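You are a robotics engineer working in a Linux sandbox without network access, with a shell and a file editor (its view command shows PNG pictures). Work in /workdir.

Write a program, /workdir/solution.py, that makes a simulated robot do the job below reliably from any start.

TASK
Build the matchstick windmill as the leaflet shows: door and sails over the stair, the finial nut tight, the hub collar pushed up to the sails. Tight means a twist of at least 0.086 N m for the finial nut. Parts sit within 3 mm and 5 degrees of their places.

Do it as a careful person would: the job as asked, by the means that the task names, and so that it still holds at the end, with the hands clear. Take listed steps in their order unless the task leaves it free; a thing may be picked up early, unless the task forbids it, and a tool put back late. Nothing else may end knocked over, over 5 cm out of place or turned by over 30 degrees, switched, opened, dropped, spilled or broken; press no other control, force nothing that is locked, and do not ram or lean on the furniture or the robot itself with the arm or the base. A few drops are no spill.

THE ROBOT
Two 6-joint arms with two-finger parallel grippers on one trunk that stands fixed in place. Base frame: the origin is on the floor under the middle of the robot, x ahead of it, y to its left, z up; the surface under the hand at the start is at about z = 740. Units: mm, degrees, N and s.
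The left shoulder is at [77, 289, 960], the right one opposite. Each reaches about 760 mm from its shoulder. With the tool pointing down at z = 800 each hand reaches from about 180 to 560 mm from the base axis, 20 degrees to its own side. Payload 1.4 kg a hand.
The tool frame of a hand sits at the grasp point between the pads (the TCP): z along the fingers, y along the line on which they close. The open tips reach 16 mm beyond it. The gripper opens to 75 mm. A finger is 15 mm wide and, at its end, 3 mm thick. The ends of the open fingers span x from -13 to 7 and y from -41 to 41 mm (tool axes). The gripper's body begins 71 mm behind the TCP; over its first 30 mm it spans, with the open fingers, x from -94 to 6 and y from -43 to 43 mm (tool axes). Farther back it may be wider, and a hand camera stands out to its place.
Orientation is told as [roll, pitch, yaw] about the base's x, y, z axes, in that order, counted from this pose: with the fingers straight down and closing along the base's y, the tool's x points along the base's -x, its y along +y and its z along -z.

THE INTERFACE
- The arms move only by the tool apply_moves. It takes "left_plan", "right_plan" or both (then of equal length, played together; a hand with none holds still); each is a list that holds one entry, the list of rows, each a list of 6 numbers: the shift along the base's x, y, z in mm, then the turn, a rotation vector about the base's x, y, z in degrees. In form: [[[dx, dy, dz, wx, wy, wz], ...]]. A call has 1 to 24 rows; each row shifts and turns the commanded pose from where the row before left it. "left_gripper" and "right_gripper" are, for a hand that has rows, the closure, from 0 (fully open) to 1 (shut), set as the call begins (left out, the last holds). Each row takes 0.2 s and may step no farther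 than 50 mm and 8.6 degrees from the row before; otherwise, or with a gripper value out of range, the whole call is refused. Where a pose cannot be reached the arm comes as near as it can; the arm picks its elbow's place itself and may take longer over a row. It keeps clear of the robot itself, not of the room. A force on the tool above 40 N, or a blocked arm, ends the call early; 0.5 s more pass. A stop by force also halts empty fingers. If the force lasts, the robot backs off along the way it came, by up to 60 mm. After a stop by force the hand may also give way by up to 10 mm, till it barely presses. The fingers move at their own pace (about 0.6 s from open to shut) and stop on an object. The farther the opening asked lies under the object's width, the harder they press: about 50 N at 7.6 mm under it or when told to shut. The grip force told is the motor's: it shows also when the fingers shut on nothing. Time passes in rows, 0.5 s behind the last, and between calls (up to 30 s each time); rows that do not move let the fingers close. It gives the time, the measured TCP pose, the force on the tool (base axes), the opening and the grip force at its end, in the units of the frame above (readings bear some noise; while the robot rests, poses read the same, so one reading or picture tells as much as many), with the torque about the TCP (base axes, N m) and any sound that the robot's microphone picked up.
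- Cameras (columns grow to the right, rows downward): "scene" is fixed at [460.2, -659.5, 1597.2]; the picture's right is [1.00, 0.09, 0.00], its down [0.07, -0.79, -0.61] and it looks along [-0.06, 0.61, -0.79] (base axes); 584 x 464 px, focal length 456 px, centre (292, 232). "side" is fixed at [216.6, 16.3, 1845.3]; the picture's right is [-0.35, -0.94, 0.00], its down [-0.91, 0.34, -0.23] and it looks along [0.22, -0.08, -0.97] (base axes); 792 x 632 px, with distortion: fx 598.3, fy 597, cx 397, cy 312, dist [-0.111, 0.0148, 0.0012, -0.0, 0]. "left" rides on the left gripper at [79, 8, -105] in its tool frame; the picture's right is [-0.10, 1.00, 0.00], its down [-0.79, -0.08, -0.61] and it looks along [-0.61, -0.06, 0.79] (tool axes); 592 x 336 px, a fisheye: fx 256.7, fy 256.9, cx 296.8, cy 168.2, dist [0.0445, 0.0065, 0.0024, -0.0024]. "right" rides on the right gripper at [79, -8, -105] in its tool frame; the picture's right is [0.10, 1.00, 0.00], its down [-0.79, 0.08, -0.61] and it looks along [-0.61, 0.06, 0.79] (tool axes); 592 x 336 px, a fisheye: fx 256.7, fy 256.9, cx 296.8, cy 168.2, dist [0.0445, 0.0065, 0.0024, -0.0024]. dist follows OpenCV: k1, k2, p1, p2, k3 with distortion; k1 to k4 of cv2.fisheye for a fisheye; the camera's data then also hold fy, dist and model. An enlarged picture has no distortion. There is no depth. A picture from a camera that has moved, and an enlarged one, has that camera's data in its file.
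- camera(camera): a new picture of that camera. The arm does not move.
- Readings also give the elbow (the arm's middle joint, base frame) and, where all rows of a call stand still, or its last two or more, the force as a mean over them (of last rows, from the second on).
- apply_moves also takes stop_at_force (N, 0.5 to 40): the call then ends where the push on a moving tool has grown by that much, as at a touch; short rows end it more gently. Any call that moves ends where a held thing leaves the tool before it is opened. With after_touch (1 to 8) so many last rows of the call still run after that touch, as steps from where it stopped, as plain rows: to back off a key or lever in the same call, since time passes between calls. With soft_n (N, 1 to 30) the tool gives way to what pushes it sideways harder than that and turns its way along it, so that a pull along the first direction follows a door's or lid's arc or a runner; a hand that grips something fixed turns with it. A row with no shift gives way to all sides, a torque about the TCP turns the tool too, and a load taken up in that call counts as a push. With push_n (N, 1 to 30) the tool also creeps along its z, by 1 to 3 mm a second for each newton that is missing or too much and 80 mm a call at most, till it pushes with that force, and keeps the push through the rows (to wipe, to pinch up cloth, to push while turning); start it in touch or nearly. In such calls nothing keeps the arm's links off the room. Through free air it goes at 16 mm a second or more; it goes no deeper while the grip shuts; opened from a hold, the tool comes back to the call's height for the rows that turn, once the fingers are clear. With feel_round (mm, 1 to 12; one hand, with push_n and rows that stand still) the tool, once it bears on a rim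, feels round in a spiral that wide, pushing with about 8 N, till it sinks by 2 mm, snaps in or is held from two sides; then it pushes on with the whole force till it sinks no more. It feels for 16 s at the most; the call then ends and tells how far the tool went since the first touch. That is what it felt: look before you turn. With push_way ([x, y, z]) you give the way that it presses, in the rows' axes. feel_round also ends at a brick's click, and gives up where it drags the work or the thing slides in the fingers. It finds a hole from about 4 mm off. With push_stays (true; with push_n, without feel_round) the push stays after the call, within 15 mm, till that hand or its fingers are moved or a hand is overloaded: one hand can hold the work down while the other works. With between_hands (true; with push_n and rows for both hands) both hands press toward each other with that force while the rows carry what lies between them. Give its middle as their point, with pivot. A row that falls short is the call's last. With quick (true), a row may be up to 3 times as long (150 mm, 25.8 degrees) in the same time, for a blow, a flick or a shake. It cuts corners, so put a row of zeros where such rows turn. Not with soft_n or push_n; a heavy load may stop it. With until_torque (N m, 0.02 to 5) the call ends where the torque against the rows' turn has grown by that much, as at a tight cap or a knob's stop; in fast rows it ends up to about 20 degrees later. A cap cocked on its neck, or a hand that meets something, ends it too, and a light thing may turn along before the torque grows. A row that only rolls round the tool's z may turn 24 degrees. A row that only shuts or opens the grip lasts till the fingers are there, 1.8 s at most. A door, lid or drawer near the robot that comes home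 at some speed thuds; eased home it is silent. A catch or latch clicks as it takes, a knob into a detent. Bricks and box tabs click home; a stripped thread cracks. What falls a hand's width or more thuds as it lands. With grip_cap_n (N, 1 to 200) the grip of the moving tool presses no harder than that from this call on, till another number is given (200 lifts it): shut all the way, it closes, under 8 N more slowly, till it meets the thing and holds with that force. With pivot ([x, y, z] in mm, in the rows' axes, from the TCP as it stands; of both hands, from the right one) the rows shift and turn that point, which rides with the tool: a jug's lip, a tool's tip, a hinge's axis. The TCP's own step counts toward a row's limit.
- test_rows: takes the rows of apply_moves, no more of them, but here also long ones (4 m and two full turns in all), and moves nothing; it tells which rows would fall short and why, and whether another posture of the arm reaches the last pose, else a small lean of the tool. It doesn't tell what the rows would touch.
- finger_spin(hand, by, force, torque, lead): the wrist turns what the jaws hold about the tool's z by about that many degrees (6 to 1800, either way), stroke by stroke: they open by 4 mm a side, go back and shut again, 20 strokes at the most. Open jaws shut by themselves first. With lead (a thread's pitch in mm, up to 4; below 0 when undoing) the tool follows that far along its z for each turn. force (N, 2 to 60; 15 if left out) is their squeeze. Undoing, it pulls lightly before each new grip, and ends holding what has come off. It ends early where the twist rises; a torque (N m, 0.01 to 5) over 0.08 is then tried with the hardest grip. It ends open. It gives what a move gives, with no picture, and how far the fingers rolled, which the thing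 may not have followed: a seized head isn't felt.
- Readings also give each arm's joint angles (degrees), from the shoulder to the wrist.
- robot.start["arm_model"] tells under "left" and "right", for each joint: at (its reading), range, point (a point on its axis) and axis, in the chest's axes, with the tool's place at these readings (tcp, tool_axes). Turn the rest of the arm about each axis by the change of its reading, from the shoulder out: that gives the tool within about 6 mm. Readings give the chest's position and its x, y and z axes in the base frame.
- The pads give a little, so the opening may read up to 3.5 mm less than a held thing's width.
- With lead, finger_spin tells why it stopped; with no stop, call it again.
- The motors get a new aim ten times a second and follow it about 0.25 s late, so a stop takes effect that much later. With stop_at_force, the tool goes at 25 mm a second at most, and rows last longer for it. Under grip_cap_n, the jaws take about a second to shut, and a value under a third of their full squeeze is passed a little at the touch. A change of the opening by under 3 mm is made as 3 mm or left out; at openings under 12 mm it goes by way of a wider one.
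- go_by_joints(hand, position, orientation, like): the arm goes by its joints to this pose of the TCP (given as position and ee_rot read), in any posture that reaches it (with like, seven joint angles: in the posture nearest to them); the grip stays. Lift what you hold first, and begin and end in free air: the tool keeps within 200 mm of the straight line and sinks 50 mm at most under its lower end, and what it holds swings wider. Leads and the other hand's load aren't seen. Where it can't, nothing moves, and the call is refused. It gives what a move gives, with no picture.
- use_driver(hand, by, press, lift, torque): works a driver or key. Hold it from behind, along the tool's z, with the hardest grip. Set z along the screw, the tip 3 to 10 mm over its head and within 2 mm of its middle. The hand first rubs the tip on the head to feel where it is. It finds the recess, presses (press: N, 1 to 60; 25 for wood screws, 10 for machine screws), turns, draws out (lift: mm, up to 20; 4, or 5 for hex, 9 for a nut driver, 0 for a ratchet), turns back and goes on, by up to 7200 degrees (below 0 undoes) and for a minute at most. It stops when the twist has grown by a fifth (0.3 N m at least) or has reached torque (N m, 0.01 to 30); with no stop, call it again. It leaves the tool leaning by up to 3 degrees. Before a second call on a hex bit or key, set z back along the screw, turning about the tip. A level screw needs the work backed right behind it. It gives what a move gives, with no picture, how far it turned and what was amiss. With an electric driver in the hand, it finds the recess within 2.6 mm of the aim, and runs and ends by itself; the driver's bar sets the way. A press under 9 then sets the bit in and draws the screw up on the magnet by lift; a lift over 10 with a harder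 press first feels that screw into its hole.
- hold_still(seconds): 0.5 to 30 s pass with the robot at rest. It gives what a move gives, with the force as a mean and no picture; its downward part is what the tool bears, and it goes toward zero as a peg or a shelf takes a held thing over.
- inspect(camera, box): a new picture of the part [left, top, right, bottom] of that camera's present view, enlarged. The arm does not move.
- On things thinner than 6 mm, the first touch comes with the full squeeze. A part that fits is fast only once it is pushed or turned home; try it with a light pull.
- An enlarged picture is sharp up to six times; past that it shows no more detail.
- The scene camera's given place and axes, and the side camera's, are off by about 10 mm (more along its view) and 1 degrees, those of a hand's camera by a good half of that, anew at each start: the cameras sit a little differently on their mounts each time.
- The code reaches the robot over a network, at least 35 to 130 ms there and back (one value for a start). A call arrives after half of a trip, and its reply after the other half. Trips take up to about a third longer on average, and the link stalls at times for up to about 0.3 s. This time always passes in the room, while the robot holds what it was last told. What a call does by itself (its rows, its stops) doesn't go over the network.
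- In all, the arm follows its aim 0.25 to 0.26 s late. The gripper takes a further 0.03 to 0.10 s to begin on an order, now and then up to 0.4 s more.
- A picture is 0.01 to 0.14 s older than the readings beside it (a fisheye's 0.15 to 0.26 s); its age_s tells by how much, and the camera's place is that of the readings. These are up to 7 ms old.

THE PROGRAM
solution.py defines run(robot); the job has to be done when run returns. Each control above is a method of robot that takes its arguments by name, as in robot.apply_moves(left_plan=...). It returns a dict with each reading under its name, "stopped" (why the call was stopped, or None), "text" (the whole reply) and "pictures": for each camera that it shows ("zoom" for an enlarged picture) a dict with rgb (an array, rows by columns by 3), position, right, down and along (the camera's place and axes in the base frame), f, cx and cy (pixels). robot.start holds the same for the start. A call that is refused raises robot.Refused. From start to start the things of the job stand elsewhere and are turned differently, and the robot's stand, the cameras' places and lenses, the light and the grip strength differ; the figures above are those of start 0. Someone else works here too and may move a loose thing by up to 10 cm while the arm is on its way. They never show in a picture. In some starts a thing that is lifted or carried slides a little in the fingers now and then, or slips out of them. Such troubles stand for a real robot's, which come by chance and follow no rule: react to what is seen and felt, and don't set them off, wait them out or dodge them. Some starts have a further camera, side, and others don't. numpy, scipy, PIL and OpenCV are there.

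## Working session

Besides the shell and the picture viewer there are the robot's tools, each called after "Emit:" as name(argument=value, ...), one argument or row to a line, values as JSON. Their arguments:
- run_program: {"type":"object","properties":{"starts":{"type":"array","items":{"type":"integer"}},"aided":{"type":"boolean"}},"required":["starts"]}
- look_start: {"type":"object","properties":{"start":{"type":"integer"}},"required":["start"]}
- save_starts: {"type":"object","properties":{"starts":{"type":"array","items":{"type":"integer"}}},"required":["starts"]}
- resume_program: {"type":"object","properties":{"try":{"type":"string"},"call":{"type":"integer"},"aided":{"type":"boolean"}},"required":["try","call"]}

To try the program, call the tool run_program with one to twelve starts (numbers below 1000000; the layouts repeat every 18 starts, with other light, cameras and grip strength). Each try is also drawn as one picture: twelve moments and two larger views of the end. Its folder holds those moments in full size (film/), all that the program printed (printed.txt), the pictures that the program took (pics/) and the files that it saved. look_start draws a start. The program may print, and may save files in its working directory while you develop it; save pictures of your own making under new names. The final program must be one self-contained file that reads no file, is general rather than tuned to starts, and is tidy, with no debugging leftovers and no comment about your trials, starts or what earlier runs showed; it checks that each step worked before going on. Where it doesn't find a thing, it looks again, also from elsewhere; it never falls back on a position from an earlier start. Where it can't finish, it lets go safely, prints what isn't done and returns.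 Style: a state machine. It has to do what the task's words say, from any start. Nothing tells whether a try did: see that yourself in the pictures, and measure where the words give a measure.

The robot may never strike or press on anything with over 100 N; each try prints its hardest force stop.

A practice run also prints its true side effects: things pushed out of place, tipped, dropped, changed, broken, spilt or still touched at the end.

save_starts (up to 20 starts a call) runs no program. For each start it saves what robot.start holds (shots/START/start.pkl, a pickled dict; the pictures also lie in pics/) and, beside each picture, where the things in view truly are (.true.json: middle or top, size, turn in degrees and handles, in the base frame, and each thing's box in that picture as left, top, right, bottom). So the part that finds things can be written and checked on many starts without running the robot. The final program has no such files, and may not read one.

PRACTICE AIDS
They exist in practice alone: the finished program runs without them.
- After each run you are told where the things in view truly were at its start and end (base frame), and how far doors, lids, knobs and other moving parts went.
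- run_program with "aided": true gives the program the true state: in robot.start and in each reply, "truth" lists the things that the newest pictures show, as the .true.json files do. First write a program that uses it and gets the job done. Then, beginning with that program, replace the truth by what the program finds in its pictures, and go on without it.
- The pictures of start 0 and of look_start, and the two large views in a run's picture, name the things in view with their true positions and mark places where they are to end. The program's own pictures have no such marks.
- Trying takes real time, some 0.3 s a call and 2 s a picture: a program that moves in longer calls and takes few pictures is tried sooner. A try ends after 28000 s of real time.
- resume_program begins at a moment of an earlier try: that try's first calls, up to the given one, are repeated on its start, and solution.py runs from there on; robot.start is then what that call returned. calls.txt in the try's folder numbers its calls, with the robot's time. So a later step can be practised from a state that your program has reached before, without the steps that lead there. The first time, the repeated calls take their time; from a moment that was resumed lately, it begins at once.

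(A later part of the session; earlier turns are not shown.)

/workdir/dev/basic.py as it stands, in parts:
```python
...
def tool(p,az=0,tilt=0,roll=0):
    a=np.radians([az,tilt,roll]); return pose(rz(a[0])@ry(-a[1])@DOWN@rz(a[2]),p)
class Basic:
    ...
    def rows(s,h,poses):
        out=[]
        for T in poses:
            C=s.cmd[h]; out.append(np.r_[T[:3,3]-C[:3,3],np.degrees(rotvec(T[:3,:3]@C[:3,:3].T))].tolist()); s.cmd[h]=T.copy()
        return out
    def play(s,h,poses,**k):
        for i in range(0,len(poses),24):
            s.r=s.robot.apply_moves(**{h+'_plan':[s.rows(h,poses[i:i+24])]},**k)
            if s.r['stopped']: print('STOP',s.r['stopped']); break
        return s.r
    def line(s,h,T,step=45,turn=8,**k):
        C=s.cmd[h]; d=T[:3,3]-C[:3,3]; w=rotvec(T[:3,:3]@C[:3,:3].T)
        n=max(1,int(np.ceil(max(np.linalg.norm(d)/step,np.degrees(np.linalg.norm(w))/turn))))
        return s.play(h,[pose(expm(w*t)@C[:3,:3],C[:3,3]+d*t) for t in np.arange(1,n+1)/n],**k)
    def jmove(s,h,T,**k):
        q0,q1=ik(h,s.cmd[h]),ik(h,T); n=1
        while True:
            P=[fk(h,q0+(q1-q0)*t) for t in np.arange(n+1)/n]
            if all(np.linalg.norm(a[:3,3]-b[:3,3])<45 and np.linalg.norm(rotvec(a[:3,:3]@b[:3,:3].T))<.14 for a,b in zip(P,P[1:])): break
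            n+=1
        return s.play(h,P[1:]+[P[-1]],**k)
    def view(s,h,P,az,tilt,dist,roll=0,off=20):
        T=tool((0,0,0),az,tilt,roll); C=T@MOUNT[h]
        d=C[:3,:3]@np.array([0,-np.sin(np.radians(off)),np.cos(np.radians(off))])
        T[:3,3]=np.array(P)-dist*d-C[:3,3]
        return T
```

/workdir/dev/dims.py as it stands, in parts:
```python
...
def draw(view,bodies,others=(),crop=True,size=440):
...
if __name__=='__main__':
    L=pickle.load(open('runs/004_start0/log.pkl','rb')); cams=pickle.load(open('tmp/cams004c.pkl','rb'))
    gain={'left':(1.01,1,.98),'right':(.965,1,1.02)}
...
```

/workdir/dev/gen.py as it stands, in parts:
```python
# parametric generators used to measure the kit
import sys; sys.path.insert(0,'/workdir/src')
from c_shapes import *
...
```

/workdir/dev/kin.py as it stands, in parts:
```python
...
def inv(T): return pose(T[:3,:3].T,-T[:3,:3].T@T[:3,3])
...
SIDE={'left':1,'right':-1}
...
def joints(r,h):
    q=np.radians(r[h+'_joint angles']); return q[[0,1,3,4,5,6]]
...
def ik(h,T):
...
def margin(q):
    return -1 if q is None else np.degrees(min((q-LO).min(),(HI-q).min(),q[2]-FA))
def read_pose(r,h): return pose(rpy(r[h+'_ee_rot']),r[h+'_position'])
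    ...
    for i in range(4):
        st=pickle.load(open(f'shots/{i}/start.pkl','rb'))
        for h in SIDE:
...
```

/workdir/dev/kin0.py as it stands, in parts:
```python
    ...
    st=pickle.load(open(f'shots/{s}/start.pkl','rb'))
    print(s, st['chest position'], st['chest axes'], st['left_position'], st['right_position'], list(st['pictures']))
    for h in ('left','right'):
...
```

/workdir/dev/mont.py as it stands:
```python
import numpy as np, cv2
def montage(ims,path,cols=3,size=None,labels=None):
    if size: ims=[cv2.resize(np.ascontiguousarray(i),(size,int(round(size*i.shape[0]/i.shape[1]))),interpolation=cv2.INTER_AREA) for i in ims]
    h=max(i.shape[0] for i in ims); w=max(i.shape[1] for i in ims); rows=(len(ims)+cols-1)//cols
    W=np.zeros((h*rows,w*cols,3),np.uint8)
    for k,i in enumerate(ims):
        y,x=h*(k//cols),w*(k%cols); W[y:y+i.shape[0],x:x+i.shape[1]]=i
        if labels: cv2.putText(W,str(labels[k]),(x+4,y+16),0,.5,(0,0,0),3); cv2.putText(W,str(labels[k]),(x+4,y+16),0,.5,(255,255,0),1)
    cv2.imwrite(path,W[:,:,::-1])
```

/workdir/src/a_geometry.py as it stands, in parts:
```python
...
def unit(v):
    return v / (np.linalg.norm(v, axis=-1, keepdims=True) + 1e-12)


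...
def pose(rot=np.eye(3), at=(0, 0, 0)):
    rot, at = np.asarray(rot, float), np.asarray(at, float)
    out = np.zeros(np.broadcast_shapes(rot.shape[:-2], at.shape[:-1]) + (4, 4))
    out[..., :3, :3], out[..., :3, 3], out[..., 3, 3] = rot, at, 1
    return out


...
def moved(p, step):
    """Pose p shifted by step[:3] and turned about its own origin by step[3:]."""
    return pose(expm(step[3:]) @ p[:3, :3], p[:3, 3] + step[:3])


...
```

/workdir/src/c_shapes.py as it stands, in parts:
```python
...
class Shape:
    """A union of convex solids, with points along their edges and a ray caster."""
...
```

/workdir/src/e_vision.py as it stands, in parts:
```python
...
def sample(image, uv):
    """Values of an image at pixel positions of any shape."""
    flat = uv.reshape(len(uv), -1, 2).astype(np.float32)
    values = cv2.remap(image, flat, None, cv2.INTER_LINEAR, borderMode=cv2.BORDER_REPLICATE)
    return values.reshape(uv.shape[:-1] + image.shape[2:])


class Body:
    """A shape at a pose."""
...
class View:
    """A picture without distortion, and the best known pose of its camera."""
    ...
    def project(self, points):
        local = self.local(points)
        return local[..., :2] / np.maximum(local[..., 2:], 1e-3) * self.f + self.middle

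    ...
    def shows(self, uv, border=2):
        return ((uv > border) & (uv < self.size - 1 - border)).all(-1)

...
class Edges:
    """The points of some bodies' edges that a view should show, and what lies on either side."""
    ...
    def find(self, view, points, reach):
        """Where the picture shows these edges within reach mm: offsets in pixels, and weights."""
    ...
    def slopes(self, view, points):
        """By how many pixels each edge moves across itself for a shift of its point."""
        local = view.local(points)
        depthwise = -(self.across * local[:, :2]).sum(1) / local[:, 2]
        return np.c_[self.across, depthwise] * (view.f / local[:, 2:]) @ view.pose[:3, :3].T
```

```bash
cd /workdir && export OMP_NUM_THREADS=1 OPENBLAS_NUM_THREADS=1 && python -c "import matplotlib; print(matplotlib.__version__)"; cat > dev/plot.py <<'EOF'
import numpy as np, cv2
COL=[(220,30,30),(30,140,30),(30,30,220),(200,120,0),(150,0,170),(0,150,150),(0,0,0)]
def plot(series,title='',w=520,h=300,x=None,ylim=None):
    im=np.full((h,w,3),255,np.uint8); ys=np.concatenate([np.ravel(s) for s in series]); lo,hi=ylim or (np.nanmin(ys),np.nanmax(ys)); hi+=1e-9
    xs=[np.arange(len(s)) if x is None else np.asarray(x[k] if isinstance(x,list) else x) for k,s in enumerate(series)]; a,b=min(v.min() for v in xs),max(v.max() for v in xs)+1e-9
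    f=lambda X,Y:(int(40+(X-a)/(b-a)*(w-50)),int(h-20-(Y-lo)/(hi-lo)*(h-40)))
    for t in np.linspace(lo,hi,5): cv2.line(im,f(a,t),f(b,t),(225,225,225)); cv2.putText(im,'%.2f'%t,(0,f(a,t)[1]),0,.35,(0,0,0))
    for t in np.linspace(a,b,5): cv2.putText(im,'%.1f'%t,(f(t,lo)[0]-12,h-4),0,.35,(0,0,0))
    for k,(s,X) in enumerate(zip(series,xs)):
        P=[f(u,v) for u,v in zip(X,s)]
        for p,q in zip(P,P[1:]): cv2.line(im,p,q,COL[k%7],1,cv2.LINE_AA)
        for p in P: cv2.circle(im,p,1,COL[k%7],-1)
    cv2.putText(im,title,(45,12),0,.45,(0,0,0)); return im
EOF
cat > dev/t3.py <<'EOF'
import sys,pickle; sys.path.insert(0,'/workdir/dev')
from basic import *; from plot import plot; from mont import montage
np.set_printoptions(precision=2, suppress=True, linewidth=170)
L=pickle.load(open('runs/006_start0/log.pkl','rb')); h='left'
C=np.degrees([l['cmd'] for l in L]); Q=np.degrees([(ik(h,read_pose(l['r'],h))+joints(l['r'],h))/2 for l in L]); q0=C[0]
n=sum(l['tag']=='ramp' for l in L)
montage([plot([C[:n,j]-q0[j],Q[:n,j]-q0[j]],'J%d'%(j+1)) for j in range(6)],'tmp/a.png',3)
for l,c,q in list(zip(L,C,Q))[n:]: print(l['tag'],(c-q0)[0].round(1),q-c,l['r']['left_ft_force'])
EOF
python dev/t3.py
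```

```text
slow1 2.5 [-0.21 -0.93 -0.25 -1.11 -1.18 -0.91] [0.1, -0.1, 0.5]
slow1 5.0 [-0.39 -1.   -0.11 -1.07 -1.26 -1.17] [-0.5, 0.1, 0.2]
slow1 2.5 [0.01 1.34 1.19 0.45 0.65 0.7 ] [-0.8, 1.0, -1.9]
slow1 0.0 [0.31 1.28 1.44 0.21 0.91 0.9 ] [0.6, 0.5, -1.6]
slow2 2.5 [-0.01 -1.21  0.01 -1.36 -0.66 -0.77] [-1.3, 0.3, 1.0]
slow2 5.0 [-0.11 -1.2   0.17 -1.14 -0.89 -0.7 ] [0.1, 0.0, 0.4]
slow2 2.5 [0.18 1.11 0.9  0.42 0.73 0.73] [-0.6, -0.7, -1.9]
slow2 0.0 [0.08 1.34 0.75 0.69 0.73 0.66] [-0.3, -0.5, -0.9]
slow4 2.5 [-0.21 -0.99 -0.4  -0.92 -0.59 -0.88] [1.1, 0.4, 0.7]
slow4 5.0 [-0.31 -1.32 -0.19 -0.97 -0.78 -0.74] [-0.4, 0.5, 1.6]
slow4 2.5 [0.17 0.94 1.21 0.54 0.53 0.52] [-1.5, 0.1, -1.1]
slow4 0.0 [0.21 1.44 0.75 0.87 0.72 0.43] [-0.1, 0.5, -1.4]
slow8 2.5 [-0.42 -0.81 -0.59 -0.79 -0.74 -0.89] [0.9, 0.3, 0.5]
slow8 5.0 [-0.31 -1.41 -0.45 -0.64 -0.61 -0.55] [0.0, 1.1, 1.3]
slow8 2.5 [0.42 1.   0.51 0.62 0.68 0.64] [-1.4, 0.0, -1.4]
slow8 0.0 [0.28 1.63 0.77 0.84 0.4  0.63] [-0.4, -0.1, -1.8]
slow16 2.5 [-0.42 -0.67 -0.77 -0.53 -0.69 -0.66] [0.6, -0.8, 1.1]
slow16 5.0 [-0.32 -1.31 -0.37 -0.59 -0.68 -0.56] [-1.4, 1.1, 1.5]
slow16 2.5 [0.41 0.99 0.53 0.67 0.63 0.33] [-1.1, -0.5, -1.4]
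slow16 0.0 [0.21 1.48 1.08 0.6  0.43 0.43] [-0.2, -0.3, -3.6]
dither6 0.5 [-0.14  1.32  0.37  0.63 -0.56 -0.54] [1.4, -1.1, -0.5]
dither6 0.0 [ 0.15 -0.44  0.21 -0.49  0.26  0.32] [1.1, -1.1, -0.1]
dither6 -1.0 [ 0.22  1.26  0.48  0.18 -0.18 -0.37] [0.2, 0.3, -1.3]
dither6 -1.7 [ 0.37  1.19  0.46 -0.24  0.44  0.47] [-0.2, -0.5, -1.1]
dither12 0.5 [-0.24  1.    0.9  -0.   -0.28 -0.32] [-1.2, 1.0, -1.5]
dither12 0.0 [ 0.06 -0.6   0.5  -0.25  0.37  0.43] [1.6, -1.0, 1.2]
dither12 -1.0 [ 0.33  1.27 -0.08  0.06 -0.19 -0.31] [1.3, -1.7, -1.6]
dither12 -1.7 [ 0.17  1.47 -0.06  0.01  0.34  0.28] [1.7, -2.8, -0.9]
dither8 0.5 [-0.07  1.29 -0.12  0.72 -0.27 -0.25] [-0.1, 0.4, -0.4]
dither8 0.0 [ 0.26 -0.52 -0.12 -0.13  0.28  0.36] [0.5, 0.2, 0.1]
dither8 -1.0 [ 0.25  1.2   0.16  0.01 -0.22 -0.3 ] [2.1, -0.7, -0.2]
dither8 -1.7 [ 0.24  1.23  0.32 -0.33  0.34  0.41] [1.6, -2.1, -0.3]Traceback (most recent call last):
  File "<string>", line 1, in <module>
    import matplotlib; print(matplotlib.__version__)
    ^^^^^^^^^^^^^^^^^
ModuleNotFoundError: No module named 'matplotlib'
```

View /workdir/tmp/a.png

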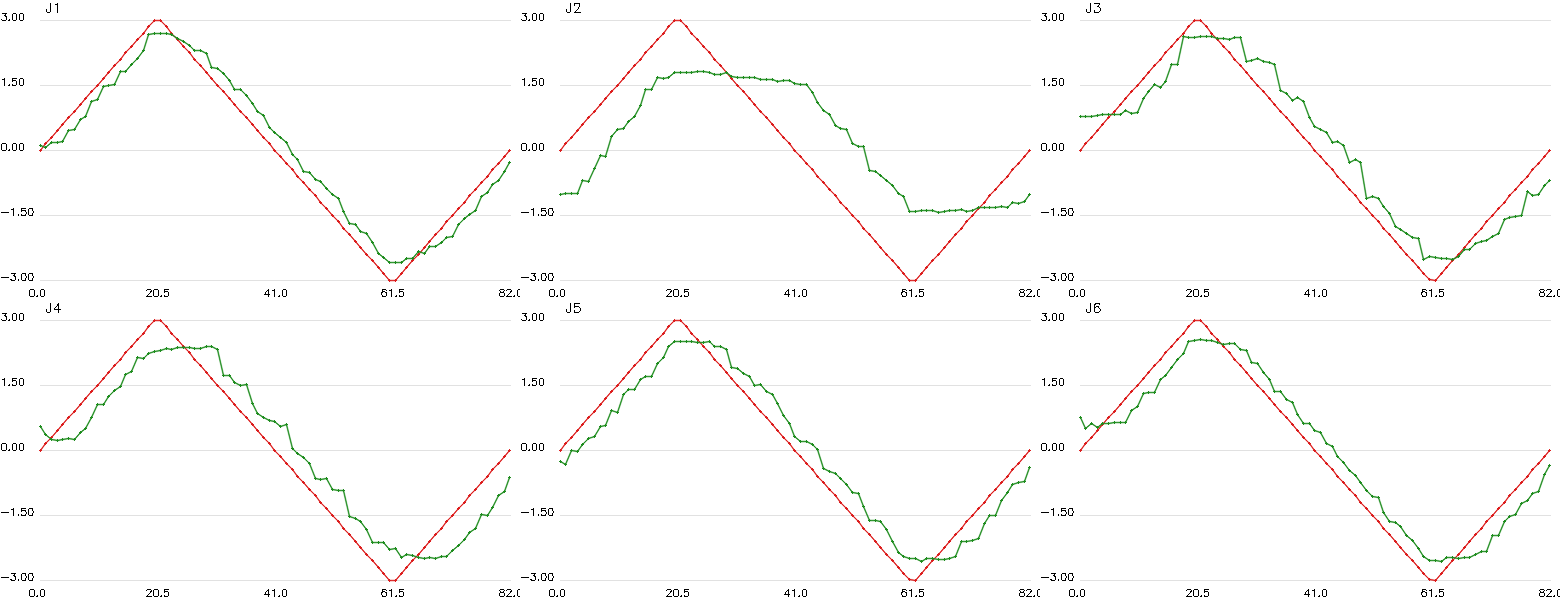

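```bash
cd /workdir
cat > solution.py <<'EOF'
import sys, pickle; sys.path.insert(0,'/workdir/dev')
from basic import *
def run(robot):
    b=Basic(robot); log=[]
    def shot(cam,box,tag):
        z=robot.inspect(camera=cam,box=box)['pictures']['zoom']; log.append(dict(tag=tag,cam=cam,r=b.r,zoom=z)); pickle.dump(log,open('log.pkl','wb'))
    for h in SIDE:
        b.jmove(h,tool((400,200*SIDE[h],930),0,10))
        for g in (0,.35,.7,1):
            b.play(h,[b.cmd[h]]*4,**{h+'_gripper':g})
            shot(h,[157,56,437,336],'own %s %.2f'%(h,b.r[h+'_grip_width']))
        b.play(h,[b.cmd[h]]*4,**{h+'_gripper':0})
    log.append(dict(tag='fish',zoom=robot.camera(camera='left')['pictures']['left'],r=b.r,cam='left'))
    # left looks at right
    P=np.array([400,-170,1000.])
    for az,tilt,roll in ((0,0,0),(0,0,90),(0,0,-90),(0,60,0),(0,60,60)):
        T=tool(P-tool((0,0,0),az,tilt,roll)[:3,:3]@[0,0,-70],az,tilt,roll)
        if margin(ik('right',T))<2: print('skip',az,tilt,roll); continue
        b.jmove('right',T)
        V=b.view('left',P,-80,75,330,0,15); print(margin(ik('left',V)))
        b.jmove('left',V)
        shot('left',[157,0,437,280],'other %d %d'%(tilt,roll))
        sc=robot.start['pictures']['scene']; d=P-sc['position']; u=d@sc['right']/(d@sc['along'])*sc['f']+sc['cx']; v=d@sc['down']/(d@sc['along'])*sc['f']+sc['cy']
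        shot('scene',[int(u-110),int(v-130),int(u+110),int(v+90)],'scene %d %d'%(tilt,roll))
EOF
```

```text
(no output)
```

Emit:
run_program(
  starts=[0],
)

```text
start 0: the program ran to its end; ended at 46 s after 41 calls; force stops 0; side effects: none; picture: runs/007_start0/film.png
truly, at the start (base frame, mm): door tier middle [522.0, 294.0, 772.0], turned -36.0 degrees; wide tier middle [306.0, 31.0, 768.0], turned -115.0 degrees; mill gallery middle [343.0, 188.0, 766.0], turned 92.0 degrees; medium tier middle [562.0, 138.0, 772.0], turned -32.0 degrees; narrow tier middle [513.0, 434.0, 772.0], turned -128.0 degrees; door stair middle [599.0, 263.0, 758.0], turned -99.0 degrees; mill head middle [529.0, -172.0, 781.0], turned -40.0 degrees; mill roof middle [594.0, -401.0, 759.0], turned 0.0 degrees; tail vane middle [543.0, -335.0, 778.0], turned -90.0 degrees; wind shaft middle [401.0, -110.0, 760.0], turned -90.0 degrees; sail arm middle [493.0, -302.0, 764.0], turned -94.0 degrees; sail arm middle [374.0, -245.0, 818.0], turned 178.0 degrees; hub collar middle [374.0, -340.0, 763.0], turned -90.0 degrees; finial nut middle [557.0, -95.0, 761.0], turned -7.0 degrees; rubbing cork middle [319.0, -532.0, 771.0], turned -90.0 degrees; burnisher middle [389.0, -532.0, 779.0], turned -90.0 degrees
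truly, at the end (base frame, mm): door tier middle [522.0, 294.0, 772.0], turned -36.0 degrees; wide tier middle [306.0, 31.0, 768.0], turned -115.0 degrees; mill gallery middle [343.0, 188.0, 766.0], turned 92.0 degrees; medium tier middle [562.0, 138.0, 772.0], turned -32.0 degrees; narrow tier middle [513.0, 434.0, 772.0], turned -128.0 degrees; door stair middle [599.0, 263.0, 758.0], turned -99.0 degrees; mill head middle [529.0, -172.0, 781.0], turned -40.0 degrees; mill roof middle [594.0, -401.0, 759.0], turned 0.0 degrees; tail vane middle [543.0, -335.0, 778.0], turned -90.0 degrees; wind shaft middle [401.0, -110.0, 760.0], turned -90.0 degrees; sail arm middle [493.0, -302.0, 764.0], turned -94.0 degrees; sail arm middle [374.0, -245.0, 818.0], turned 178.0 degrees; hub collar middle [374.0, -340.0, 763.0], turned -90.0 degrees; finial nut middle [557.0, -95.0, 761.0], turned -7.0 degrees; mill ground middle [489.0, 30.0, 763.0], turned -90.0 degrees; windmill kit board middle [474.0, 30.0, 759.0], turned -90.0 degrees
33.84339258358318
33.84339258358318
33.84339258358318
33.84339258358318
33.84339258358318
```

```bash
cd /workdir && export OMP_NUM_THREADS=1 OPENBLAS_NUM_THREADS=1 && cat > dev/t4.py <<'EOF'
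import sys,pickle; sys.path.insert(0,'/workdir/dev')
from basic import *; from mont import montage
L=pickle.load(open('runs/007_start0/log.pkl','rb'))
g=lambda a:(255*(a/255.)**.6).astype(np.uint8)
A=[l for l in L if l['tag'].startswith('own')][:4]+[l for l in L if l['tag'].startswith('own')][4::3]
montage([g(l['zoom']['rgb']) for l in A],'tmp/a.png',3,500,[l['tag'] for l in A])
A=[l for l in L if l['tag'].startswith('other')]
montage([g(l['zoom']['rgb'][::-1,::-1]) for l in A]+[g(L[12]['zoom']['rgb'])],'tmp/b.png',3,520,[l['tag'] for l in A]+['s'])
EOF
python dev/t4.py
```

```text
(no output)
```

View /workdir/tmp/a.png

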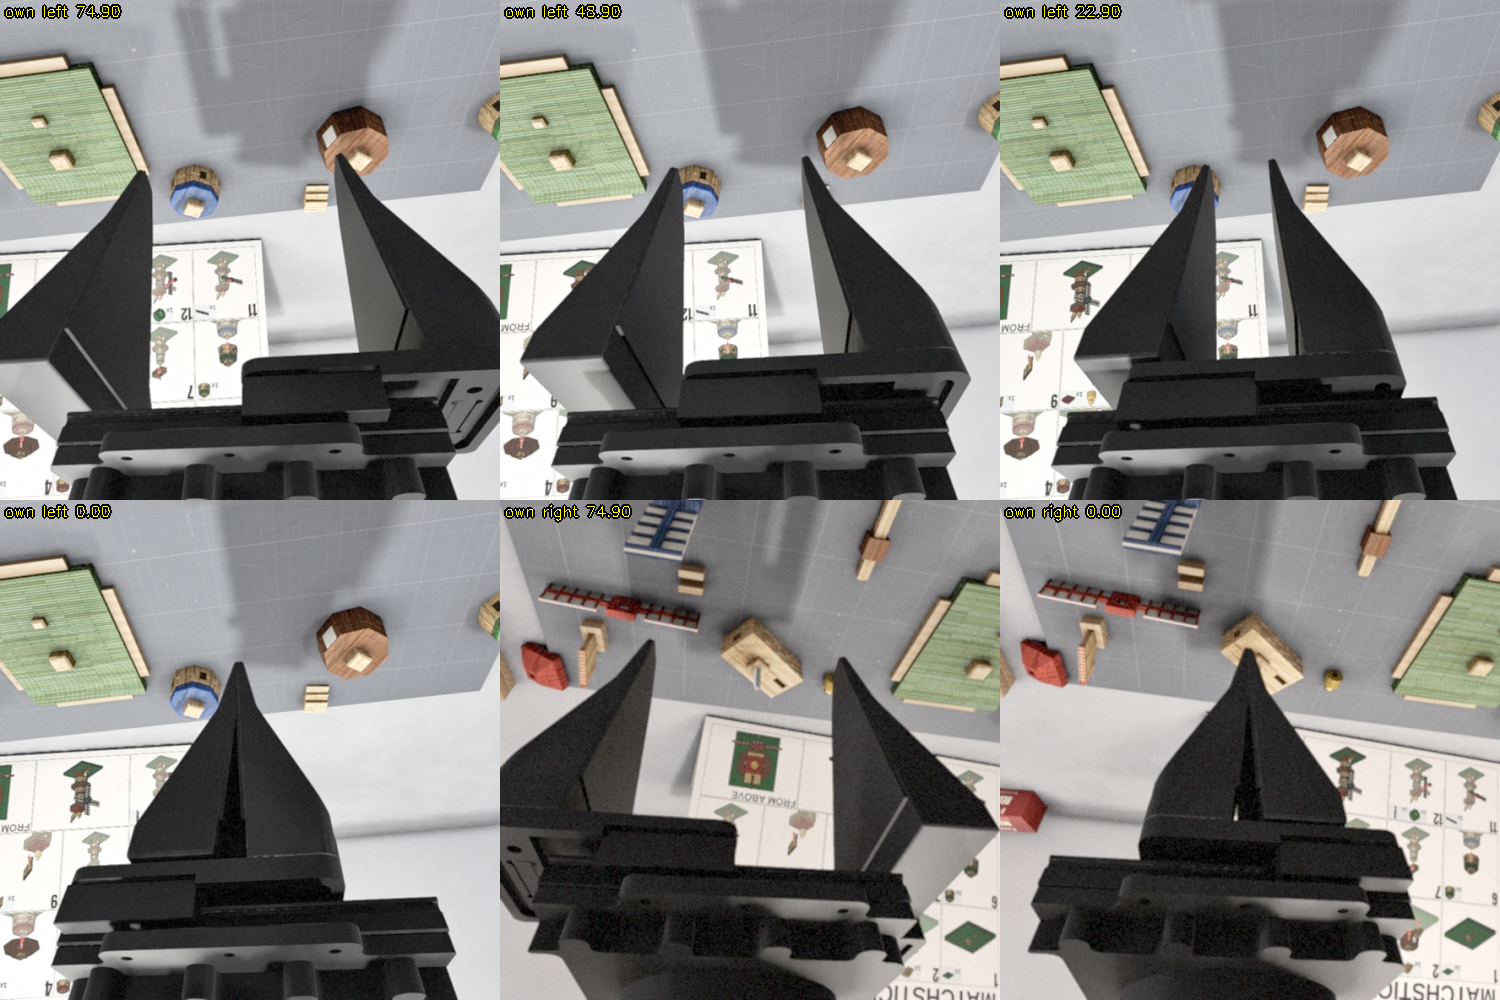

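View /workdir/tmp/b.png

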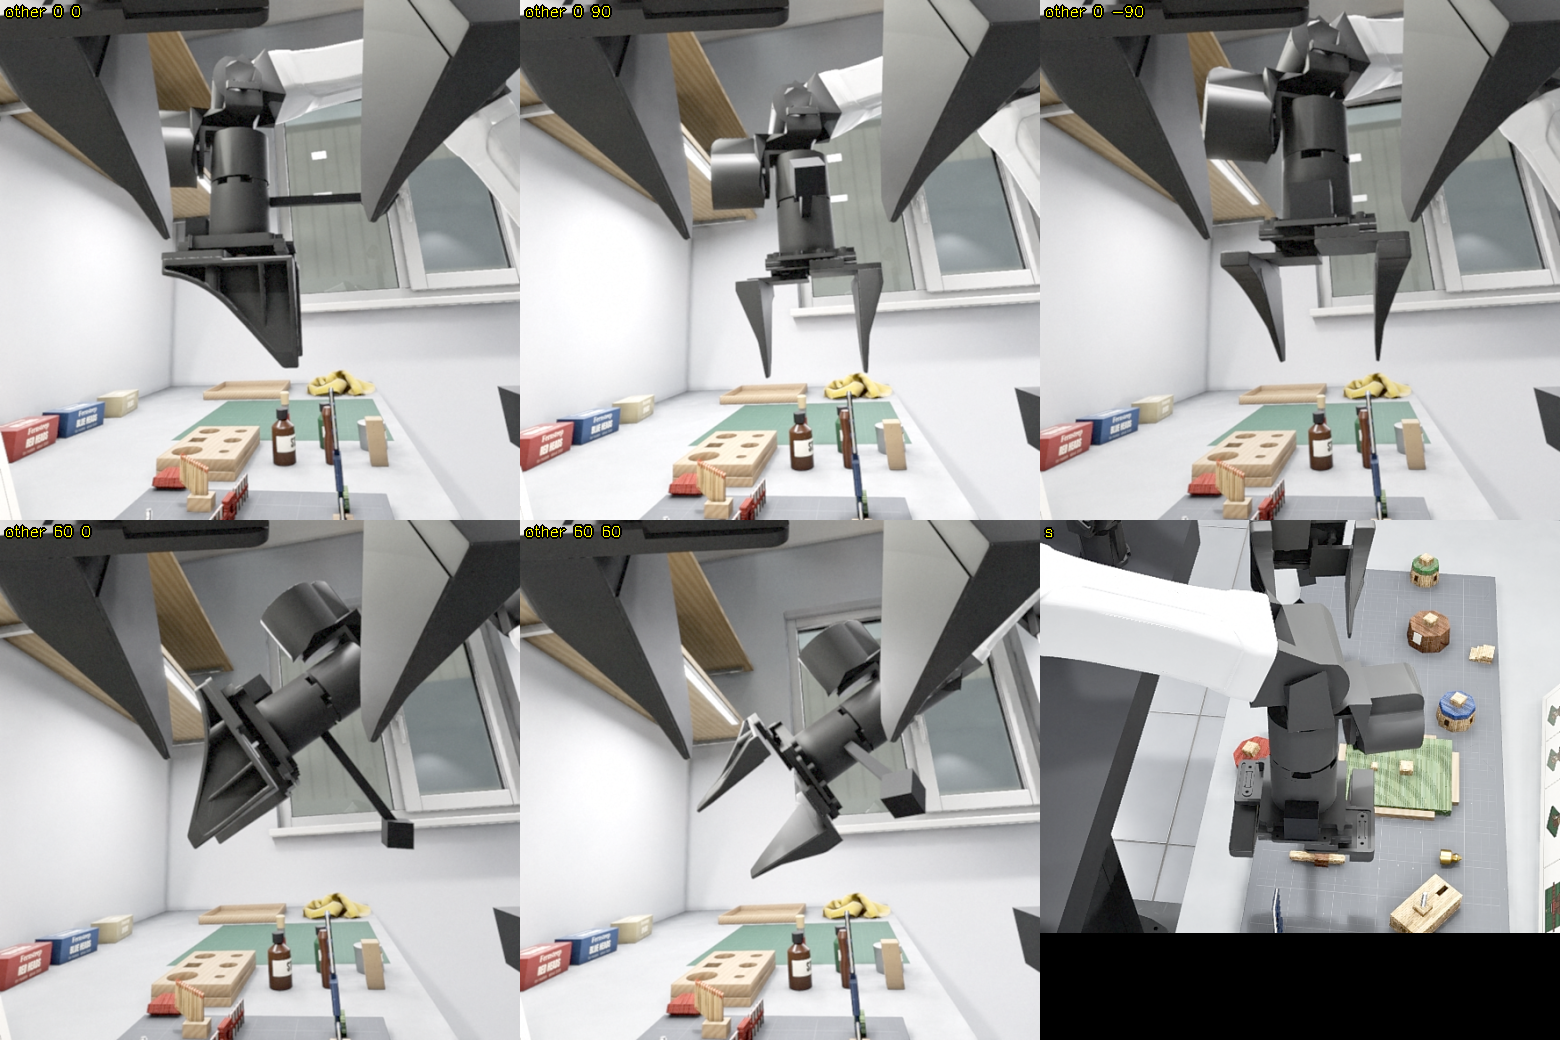

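```bash
cd /workdir && export OMP_NUM_THREADS=1 OPENBLAS_NUM_THREADS=1 && cat > dev/t4.py <<'EOF'
import sys,pickle; sys.path[:0]=['/workdir/dev','/workdir/src']
import basic as B, kin
from e_vision import *; from mont import montage
L=pickle.load(open('runs/007_start0/log.pkl','rb'))
g=lambda a:(255*(np.clip(a,0,255)/255.)**.5).astype(np.uint8)
def campose(p): return pose(np.c_[p['right'],p['down'],p['along']],p['position'])
def ortho(l,T,ax,off,ur,vr,s=4):
    v=View(l['zoom'],campose(l['zoom'])); U,W=np.meshgrid(np.arange(ur[0],ur[1],1/s),np.arange(vr[0],vr[1],1/s))
    P=np.zeros(U.shape+(3,)); P[...,ax]=U; P[...,2]=W; P[...,1-ax]=off
    im=g(sample(v.rgb,v.project(P@T[:3,:3].T+T[:3,3]))).copy()
    for a in range(-200,200,10):
        c=(255,0,0) if a==0 else (0,160,255)
        if ur[0]<=a<ur[1]:
            im[::3,int((a-ur[0])*s)]=c
            if a%20==0: cv2.putText(im,str(a),(int((a-ur[0])*s),10),0,.35,(255,0,0))
        if vr[0]<=a<vr[1]:
            im[int((a-vr[0])*s),::3]=c
            if a%20==0: cv2.putText(im,str(a),(0,int((a-vr[0])*s)),0,.35,(255,0,0))
    return im
A=[l for l in L if l['tag'].startswith('other')]
ims=[ortho(A[0],kin.read_pose(A[0]['r'],'right'),0,42,(-130,110),(-190,40),3),ortho(A[1],kin.read_pose(A[1]['r'],'right'),1,5,(-90,90),(-190,40),3)]
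montage(ims,'tmp/a.png',2)
A=[l for l in L if l['tag'].startswith('own')]
montage([ortho(A[k],kin.read_pose(A[k]['r'],'left'),1,6.5,(-70,70),(-80,30),5.5) for k in (0,3)],'tmp/b.png',2)
EOF
python dev/t4.py
```

```text
(no output)
```

View /workdir/tmp/a.png

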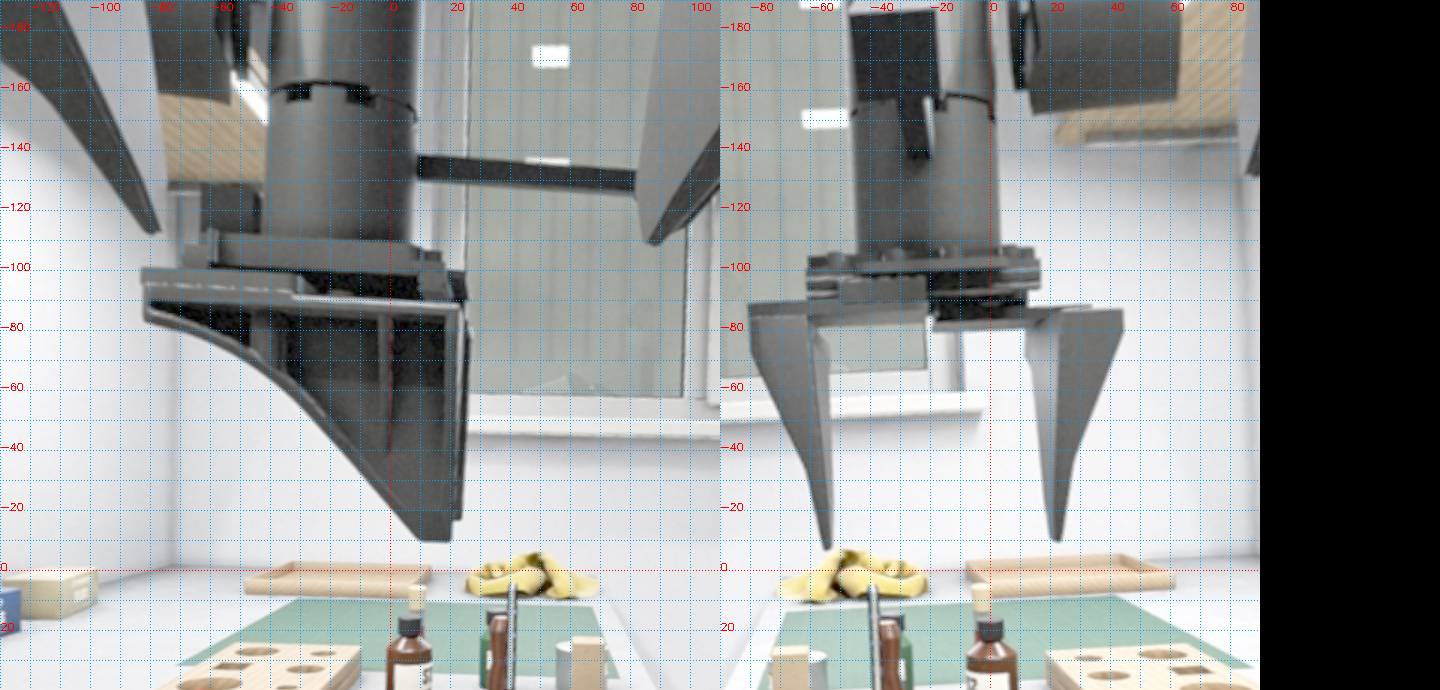

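View /workdir/tmp/b.png

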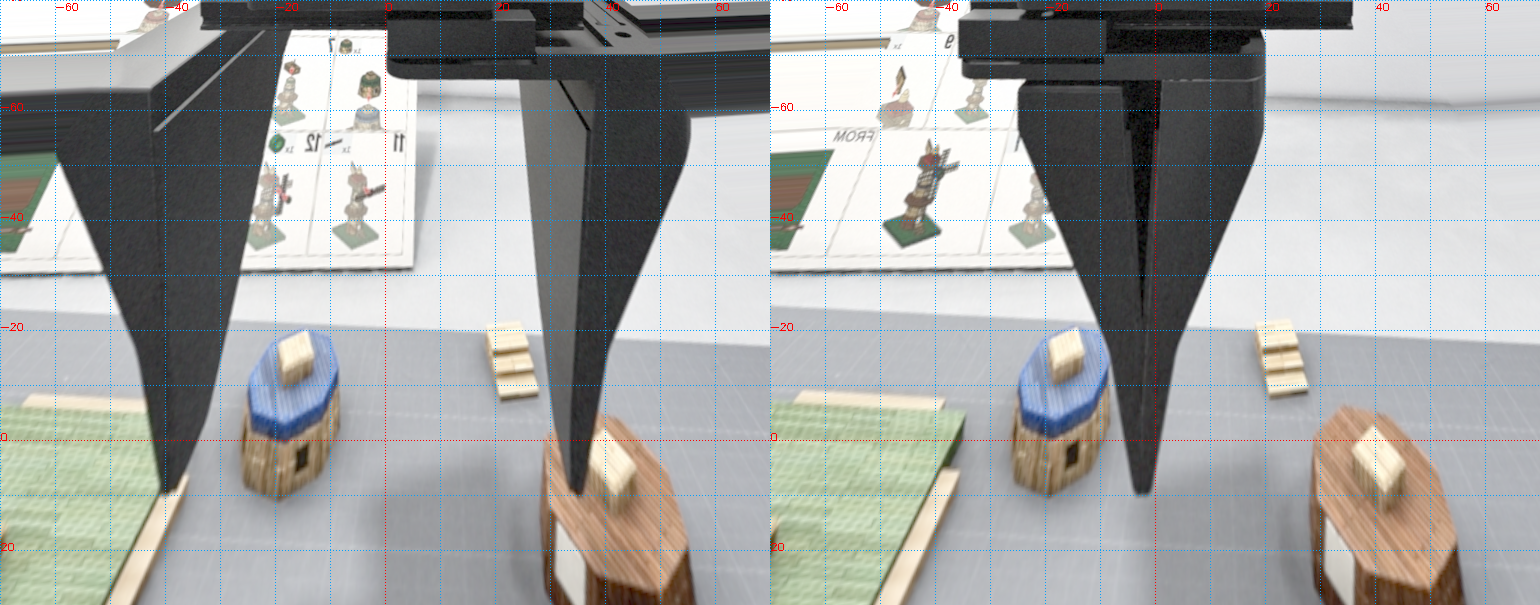

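```bash
cd /workdir && export OMP_NUM_THREADS=1 OPENBLAS_NUM_THREADS=1 && cat > dev/t5.py <<'EOF'
from dims import *
import basic as B, kin
L=pickle.load(open('runs/007_start0/log.pkl','rb')); A=[l for l in L if l['tag'].startswith('own')]
def campose(p): return pose(np.c_[p['right'],p['down'],p['along']],p['position'])
def fingers(w,tip=10,t0=1.5,z1=-17,t1=6.2,z2=-52,t2=21.5,g2=2.7,g0=0.0,g1=0.,xa=-4,xb=-30,xc=-66,ze=-64):
    S=[]
    for s in (-1,1):
        lv=[(tip,xa,g0,t0),(z1,xb,g1,t1),(z2,xc,g2,t2),(ze,xc,g2,t2)]
        for (za,x0,i0,o0),(zb,x1,i1,o1) in zip(lv,lv[1:]):
            S.append((np.array([[x,s*(w/2+y),z] for z,xx,ii,oo in ((za,x0,i0,o0),(zb,x1,i1,o1)) for x in (xx,6) for y in (ii,oo)],float),BLACK))
    return S
par={k:float(v.default) for k,v in list(inspect.signature(fingers).parameters.items())[1:]}
free='t0 z1 t1 z2 t2 g2 g0 g1 xa xb xc'.split()
V=[View(l['zoom'],inv(kin.read_pose(l['r'],l['cam']))@campose(l['zoom'])) for l in A]
P={h:np.eye(4) for h in ('left','right')}
for it,reach in enumerate((6,5,4,3,2,1.5,1,1,.7,.7,.5,.5)):
    fr=free if it>3 else []; rows=[];r=[];w=[]
    for l,v in zip(A,V):
        h=l['cam']; W=l['r'][h+'_grip_width']; sh=Shape(fingers(W,**par),1.5); b=Body(sh,P[h])
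        dC=[(np.vstack([c for c,_ in fingers(W,**{**par,k:par[k]+.01})])-sh.corners)/.01 for k in fr]
        e=Edges(v,[b]); off,wt=e.find(v,e.points,reach); G=e.slopes(v,e.points)/e.scale[:,None]; en=sh.ends[e.index]; t=sh.share[e.index]
        wt=wt*(sh.edge_points[e.index,2]>-48)*(e.own[0]!=e.own[1])
        J=np.c_[G,np.cross(e.points,G)]
        rows.append(np.c_[J*(h=='left'),J*(h=='right'),np.array([((d[en[:,0]]*(1-t)+d[en[:,1]]*t)*G).sum(1) for d in dC]).reshape(len(fr),len(G)).T]); r.append(off/e.scale); w.append(wt)
    M,r,w=np.vstack(rows),np.concatenate(r),np.concatenate(w); x=np.zeros(M.shape[1])
    reg=np.r_[[.01]*3+[3e4]*3+[.01]*3+[3e4]*3,[.02]*len(fr)]; x0=np.r_[gap(np.eye(4),P['left']),gap(np.eye(4),P['right']),[0]*len(fr)]
    for k in range(5):
        ww=w/(1+((r-M@x)/(reach*(.6 if k<2 else .25)))**2); x=np.linalg.solve(M.T@(M*ww[:,None])+np.diag(reg),M.T@(ww*r)-reg*x0)
    P={'left':moved(P['left'],x[:6]),'right':moved(P['right'],x[6:12])}
    for k,d in zip(fr,x[12:]): par[k]+=d
print({k:round(v,2) for k,v in par.items()},np.median(np.abs(r[w>.3])))
for h in P: g=gap(np.eye(4),P[h]); print(h,g[:3],g[3:]/DEG)
for v in V: v.rgb=255*(v.rgb/255)**.6
montage([draw(v,[Body(Shape(fingers(l['r'][l['cam']+'_grip_width'],**par),1.5),P[l['cam']])],size=700) for l,v in list(zip(A,V))[1:8:4]],'tmp/a.png',2)
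for i in range(18):
    st=pickle.load(open(f'shots/{i}/start.pkl','rb')); print(st['chest position'],end=' ')
EOF
python dev/t5.py
```

```text
{'tip': 10.0, 't0': np.float64(2.63), 'z1': np.float64(-15.79), 't1': np.float64(7.01), 'z2': np.float64(-51.8), 't2': np.float64(21.67), 'g2': np.float64(3.77), 'g0': np.float64(0.06), 'g1': np.float64(0.75), 'xa': np.float64(-6.88), 'xb': np.float64(-27.74), 'xc': np.float64(-64.19), 'ze': -64.0} 0.10492329175052181
left [-2.85 -2.92  4.7 ] [-0.    0.09  0.02]
right [-1.68 -0.43 11.01] [-0.13 -0.06  0.06]
[0.0, 0.2, 960.1] [0.1, 0.0, 960.1] [0.0, -0.1, 959.9] [0.1, -0.0, 960.1] [-0.0, -0.0, 960.1] [0.1, -0.0, 960.1] [-0.1, -0.2, 959.9] [0.0, -0.0, 960.0] [-0.0, 0.0, 960.0] [0.2, -0.1, 960.2] [-0.0, 0.2, 959.9] [-0.0, 0.0, 960.0] [-0.0, -0.1, 959.9] [-0.0, -0.1, 959.9] [-0.2, -0.2, 960.1] [0.0, -0.2, 959.9] [-0.2, -0.0, 960.0] [-0.0, -0.2, 960.0] 
```

View /workdir/tmp/a.png

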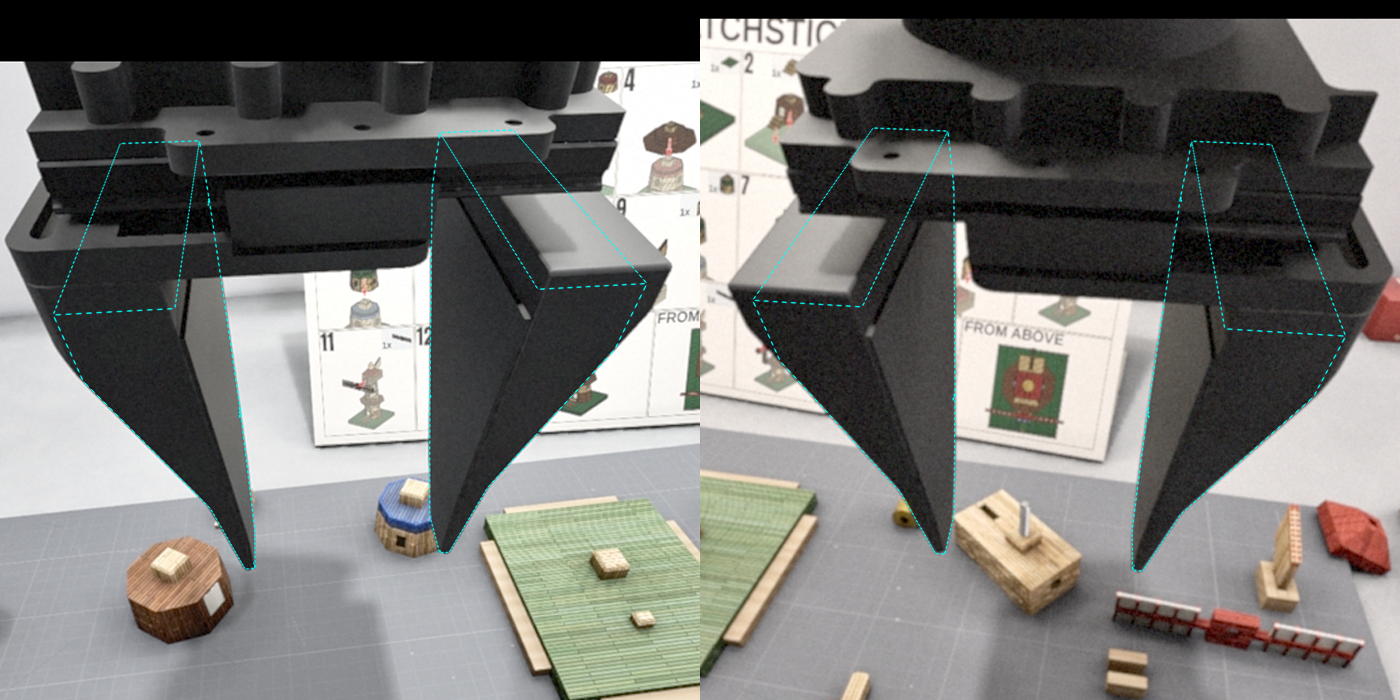

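```bash
cd /workdir && export OMP_NUM_THREADS=1 OPENBLAS_NUM_THREADS=1 && cat > dev/t5b.py <<'EOF'
from dims import *
import kin
def campose(p): return pose(np.c_[p['right'],p['down'],p['along']],p['position'])
def fingers(w):
    S=[]
    for s in (-1,1):
        lv=[(16,-6.9,0.05,2.6),(-9.8,-27.7,.75,7),(-45.8,-64.2,3.8,21.7),(-60,-64.2,3.8,21.7)]
        for (za,x0,i0,o0),(zb,x1,i1,o1) in zip(lv,lv[1:]):
            S.append((np.array([[x,s*(w/2+y),z] for z,xx,ii,oo in ((za,x0,i0,o0),(zb,x1,i1,o1)) for x in (xx,6) for y in (ii,oo)],float),BLACK))
    return S
def flat(p,f=400,n=480):
    K=np.array([[p['f'],0,p['cx']-.5],[0,p['fy'],p['cy']-.5],[0,0,1]]); N=np.array([[f,0,n/2-.5],[0,f,n/2-.5],[0,0,1]])
    m=cv2.fisheye.initUndistortRectifyMap(K,np.array(p['dist']),np.eye(3),N,(n,n),cv2.CV_32FC1)
    return dict(rgb=cv2.remap(p['rgb'],*m,cv2.INTER_CUBIC),f=f,cx=n/2,cy=n/2)
out={'left':[],'right':[]}
for i in range(18):
    st=pickle.load(open(f'shots/{i}/start.pkl','rb'))
    for h in out:
        p=st['pictures'][h]; v=View(flat(p),inv(kin.read_pose(st,h))@campose(p)); sh=Shape(fingers(74.9),1.5); P=np.eye(4)
        for reach in (9,8,6,5,4,3,2,1.5,1,1):
            e=Edges(v,[Body(sh,P)]); off,w=e.find(v,e.points,reach); G=e.slopes(v,e.points)/e.scale[:,None]; r=off/e.scale
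            w=w*(sh.edge_points[e.index,2]>-42)*(e.own[0]!=e.own[1]); M=np.c_[G,np.cross(e.points,G)]; reg=np.r_[[.003]*3+[3e4]*3]; x=np.zeros(6); x0=gap(np.eye(4),P)
            for k in range(5):
                ww=w/(1+((r-M@x)/(reach*(.6 if k<2 else .25)))**2); x=np.linalg.solve(M.T@(M*ww[:,None])+np.diag(reg),M.T@(ww*r)-reg*x0)
            P=moved(P,x)
        g=gap(np.eye(4),P); out[h].append(np.r_[g[:3],g[3:]/DEG,(w*(abs(r)<.4)).mean(),v.pose[:3,3]])
for h in out: a=np.array(out[h]); print(h,np.median(a,0),a.std(0)); print(a[:,[0,1,2,6]].T.round(1))
print({k:v for k,v in p.items() if k!='rgb'})
EOF
python dev/t5b.py
cat > dev/t6.py <<'EOF'
from dims import *
L=pickle.load(open('runs/004_start0/log.pkl','rb')); cams=pickle.load(open('tmp/cams004c.pkl','rb'))
gain={'left':(1.01,1,.98),'right':(.965,1,1.02)}
V=[View(l['zoom'],c,gain[l['h']]) for l,c in zip(L,cams)]
def ortho(v,o,a,b,ur,vr,s=7):
    U,W=np.meshgrid(np.arange(ur[0],ur[1],1/s),np.arange(vr[1],vr[0],-1/s))
    im=np.clip(sample(v.rgb,v.project(np.array(o)+U[...,None]*a+W[...,None]*b)),0,255).astype(np.uint8).copy()
    for k in range(-400,400,10):
        if ur[0]<=k<ur[1]: im[::4,int((k-ur[0])*s)]=(0,255,255); cv2.putText(im,str(k),(int((k-ur[0])*s),10),0,.4,(255,0,0))
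        if vr[0]<k<=vr[1]: im[int((vr[1]-k)*s),::4]=(0,255,255); cv2.putText(im,str(k),(0,int((vr[1]-k)*s)),0,.4,(255,0,0))
    return im
P=np.array([543,-335,780]); sc=[(abs(unit(v.pose[:3,3]-P)[1]),i) for i,v in enumerate(V) if v.shows(v.project(P[None]),30)[0]]; idx=[i for _,i in sorted(sc)[::-1][:3]]; print(sorted(sc)[::-1][:4])
montage([ortho(V[i],(474,-335+2.5*np.sign(V[i].pose[1,3]+335),752),X,Z,(35,105),(-8,62)) for i in idx],'tmp/a.png',3)
EOF
python dev/t6.py
```

```text
left [  -0.99   -2.4    -0.01   -0.     -0.06    0.03    0.63   79.45    7.59 -104.05] [4.35 3.49 3.14 0.15 0.05 0.12 0.09 1.04 1.01 0.15]
[[ -2.7   4.4  -0.7   3.3  -3.2  -2.1  -4.9   2.1  -0.2  -3.8   6.7   1.2  -1.3  -0.4  -7.8 -12.   -2.7   3. ]
 [ -2.8  -5.   -7.8   0.1  -3.8   1.8  -2.6   1.1  -0.1  -4.8   6.3   1.6  -2.2   0.6  -4.3  -6.1  -3.1   2.8]
 [ -2.3  -0.   -0.5  -0.    0.7   3.6   2.6   1.7   0.7   3.6  -9.8   2.9  -1.7  -4.6  -1.1   0.1  -2.2  -2. ]
 [  0.7   0.5   0.6   0.6   0.7   0.5   0.6   0.5   0.6   0.5   0.8   0.6   0.7   0.7   0.7   0.5   0.7   0.7]]
right [  -0.75    0.06   -2.21    0.01   -0.03   -0.02    0.65   79.31   -7.76 -104.72] [5.28 1.9  6.66 0.13 0.08 0.09 0.15 0.7  0.63 0.2 ]
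[[ -1.6   0.2   0.1  -4.5   3.5   4.    3.9   7.3  -9.6   2.9  -8.7   8.1   1.6  -8.8  -3.2  -5.6  -1.6  -5.8]
 [ -0.6  -1.3   0.9  -3.1  -4.5   0.8   2.4   0.3  -1.4   0.8  -0.9   1.1  -0.8   3.   -2.2  -0.2   0.9   2.3]
 [  4.1 -11.2  -2.9   6.3  -6.7  -9.4  -3.1 -10.6   8.6 -11.7  -1.7  -4.4   4.3   8.   -2.1   6.9  -2.3   3.6]
 [  0.4   0.8   0.7   0.5   0.7   0.8   0.7   0.8   0.4   0.8   0.6   0.7   0.5   0.4   0.6   0.4   0.7   0.4]]
{'position': array([ 233.9, -250.6, 1115.8]), 'right': array([-0.11,  0.99,  0.01]), 'down': array([0.79, 0.08, 0.61]), 'along': array([ 0.61,  0.07, -0.79]), 'f': 256.7, 'cx': 296.8, 'cy': 168.2, 'fy': 256.9, 'dist': array([ 0.04,  0.01,  0.  , -0.  ]), 'model': 'fisheye', 'age_s': 0.174}
[(np.float64(0.5478878900838361), 30), (np.float64(0.5315514444577628), 43), (np.float64(0.5274209685248304), 47), (np.float64(0.4376991712263763), 51)]
```

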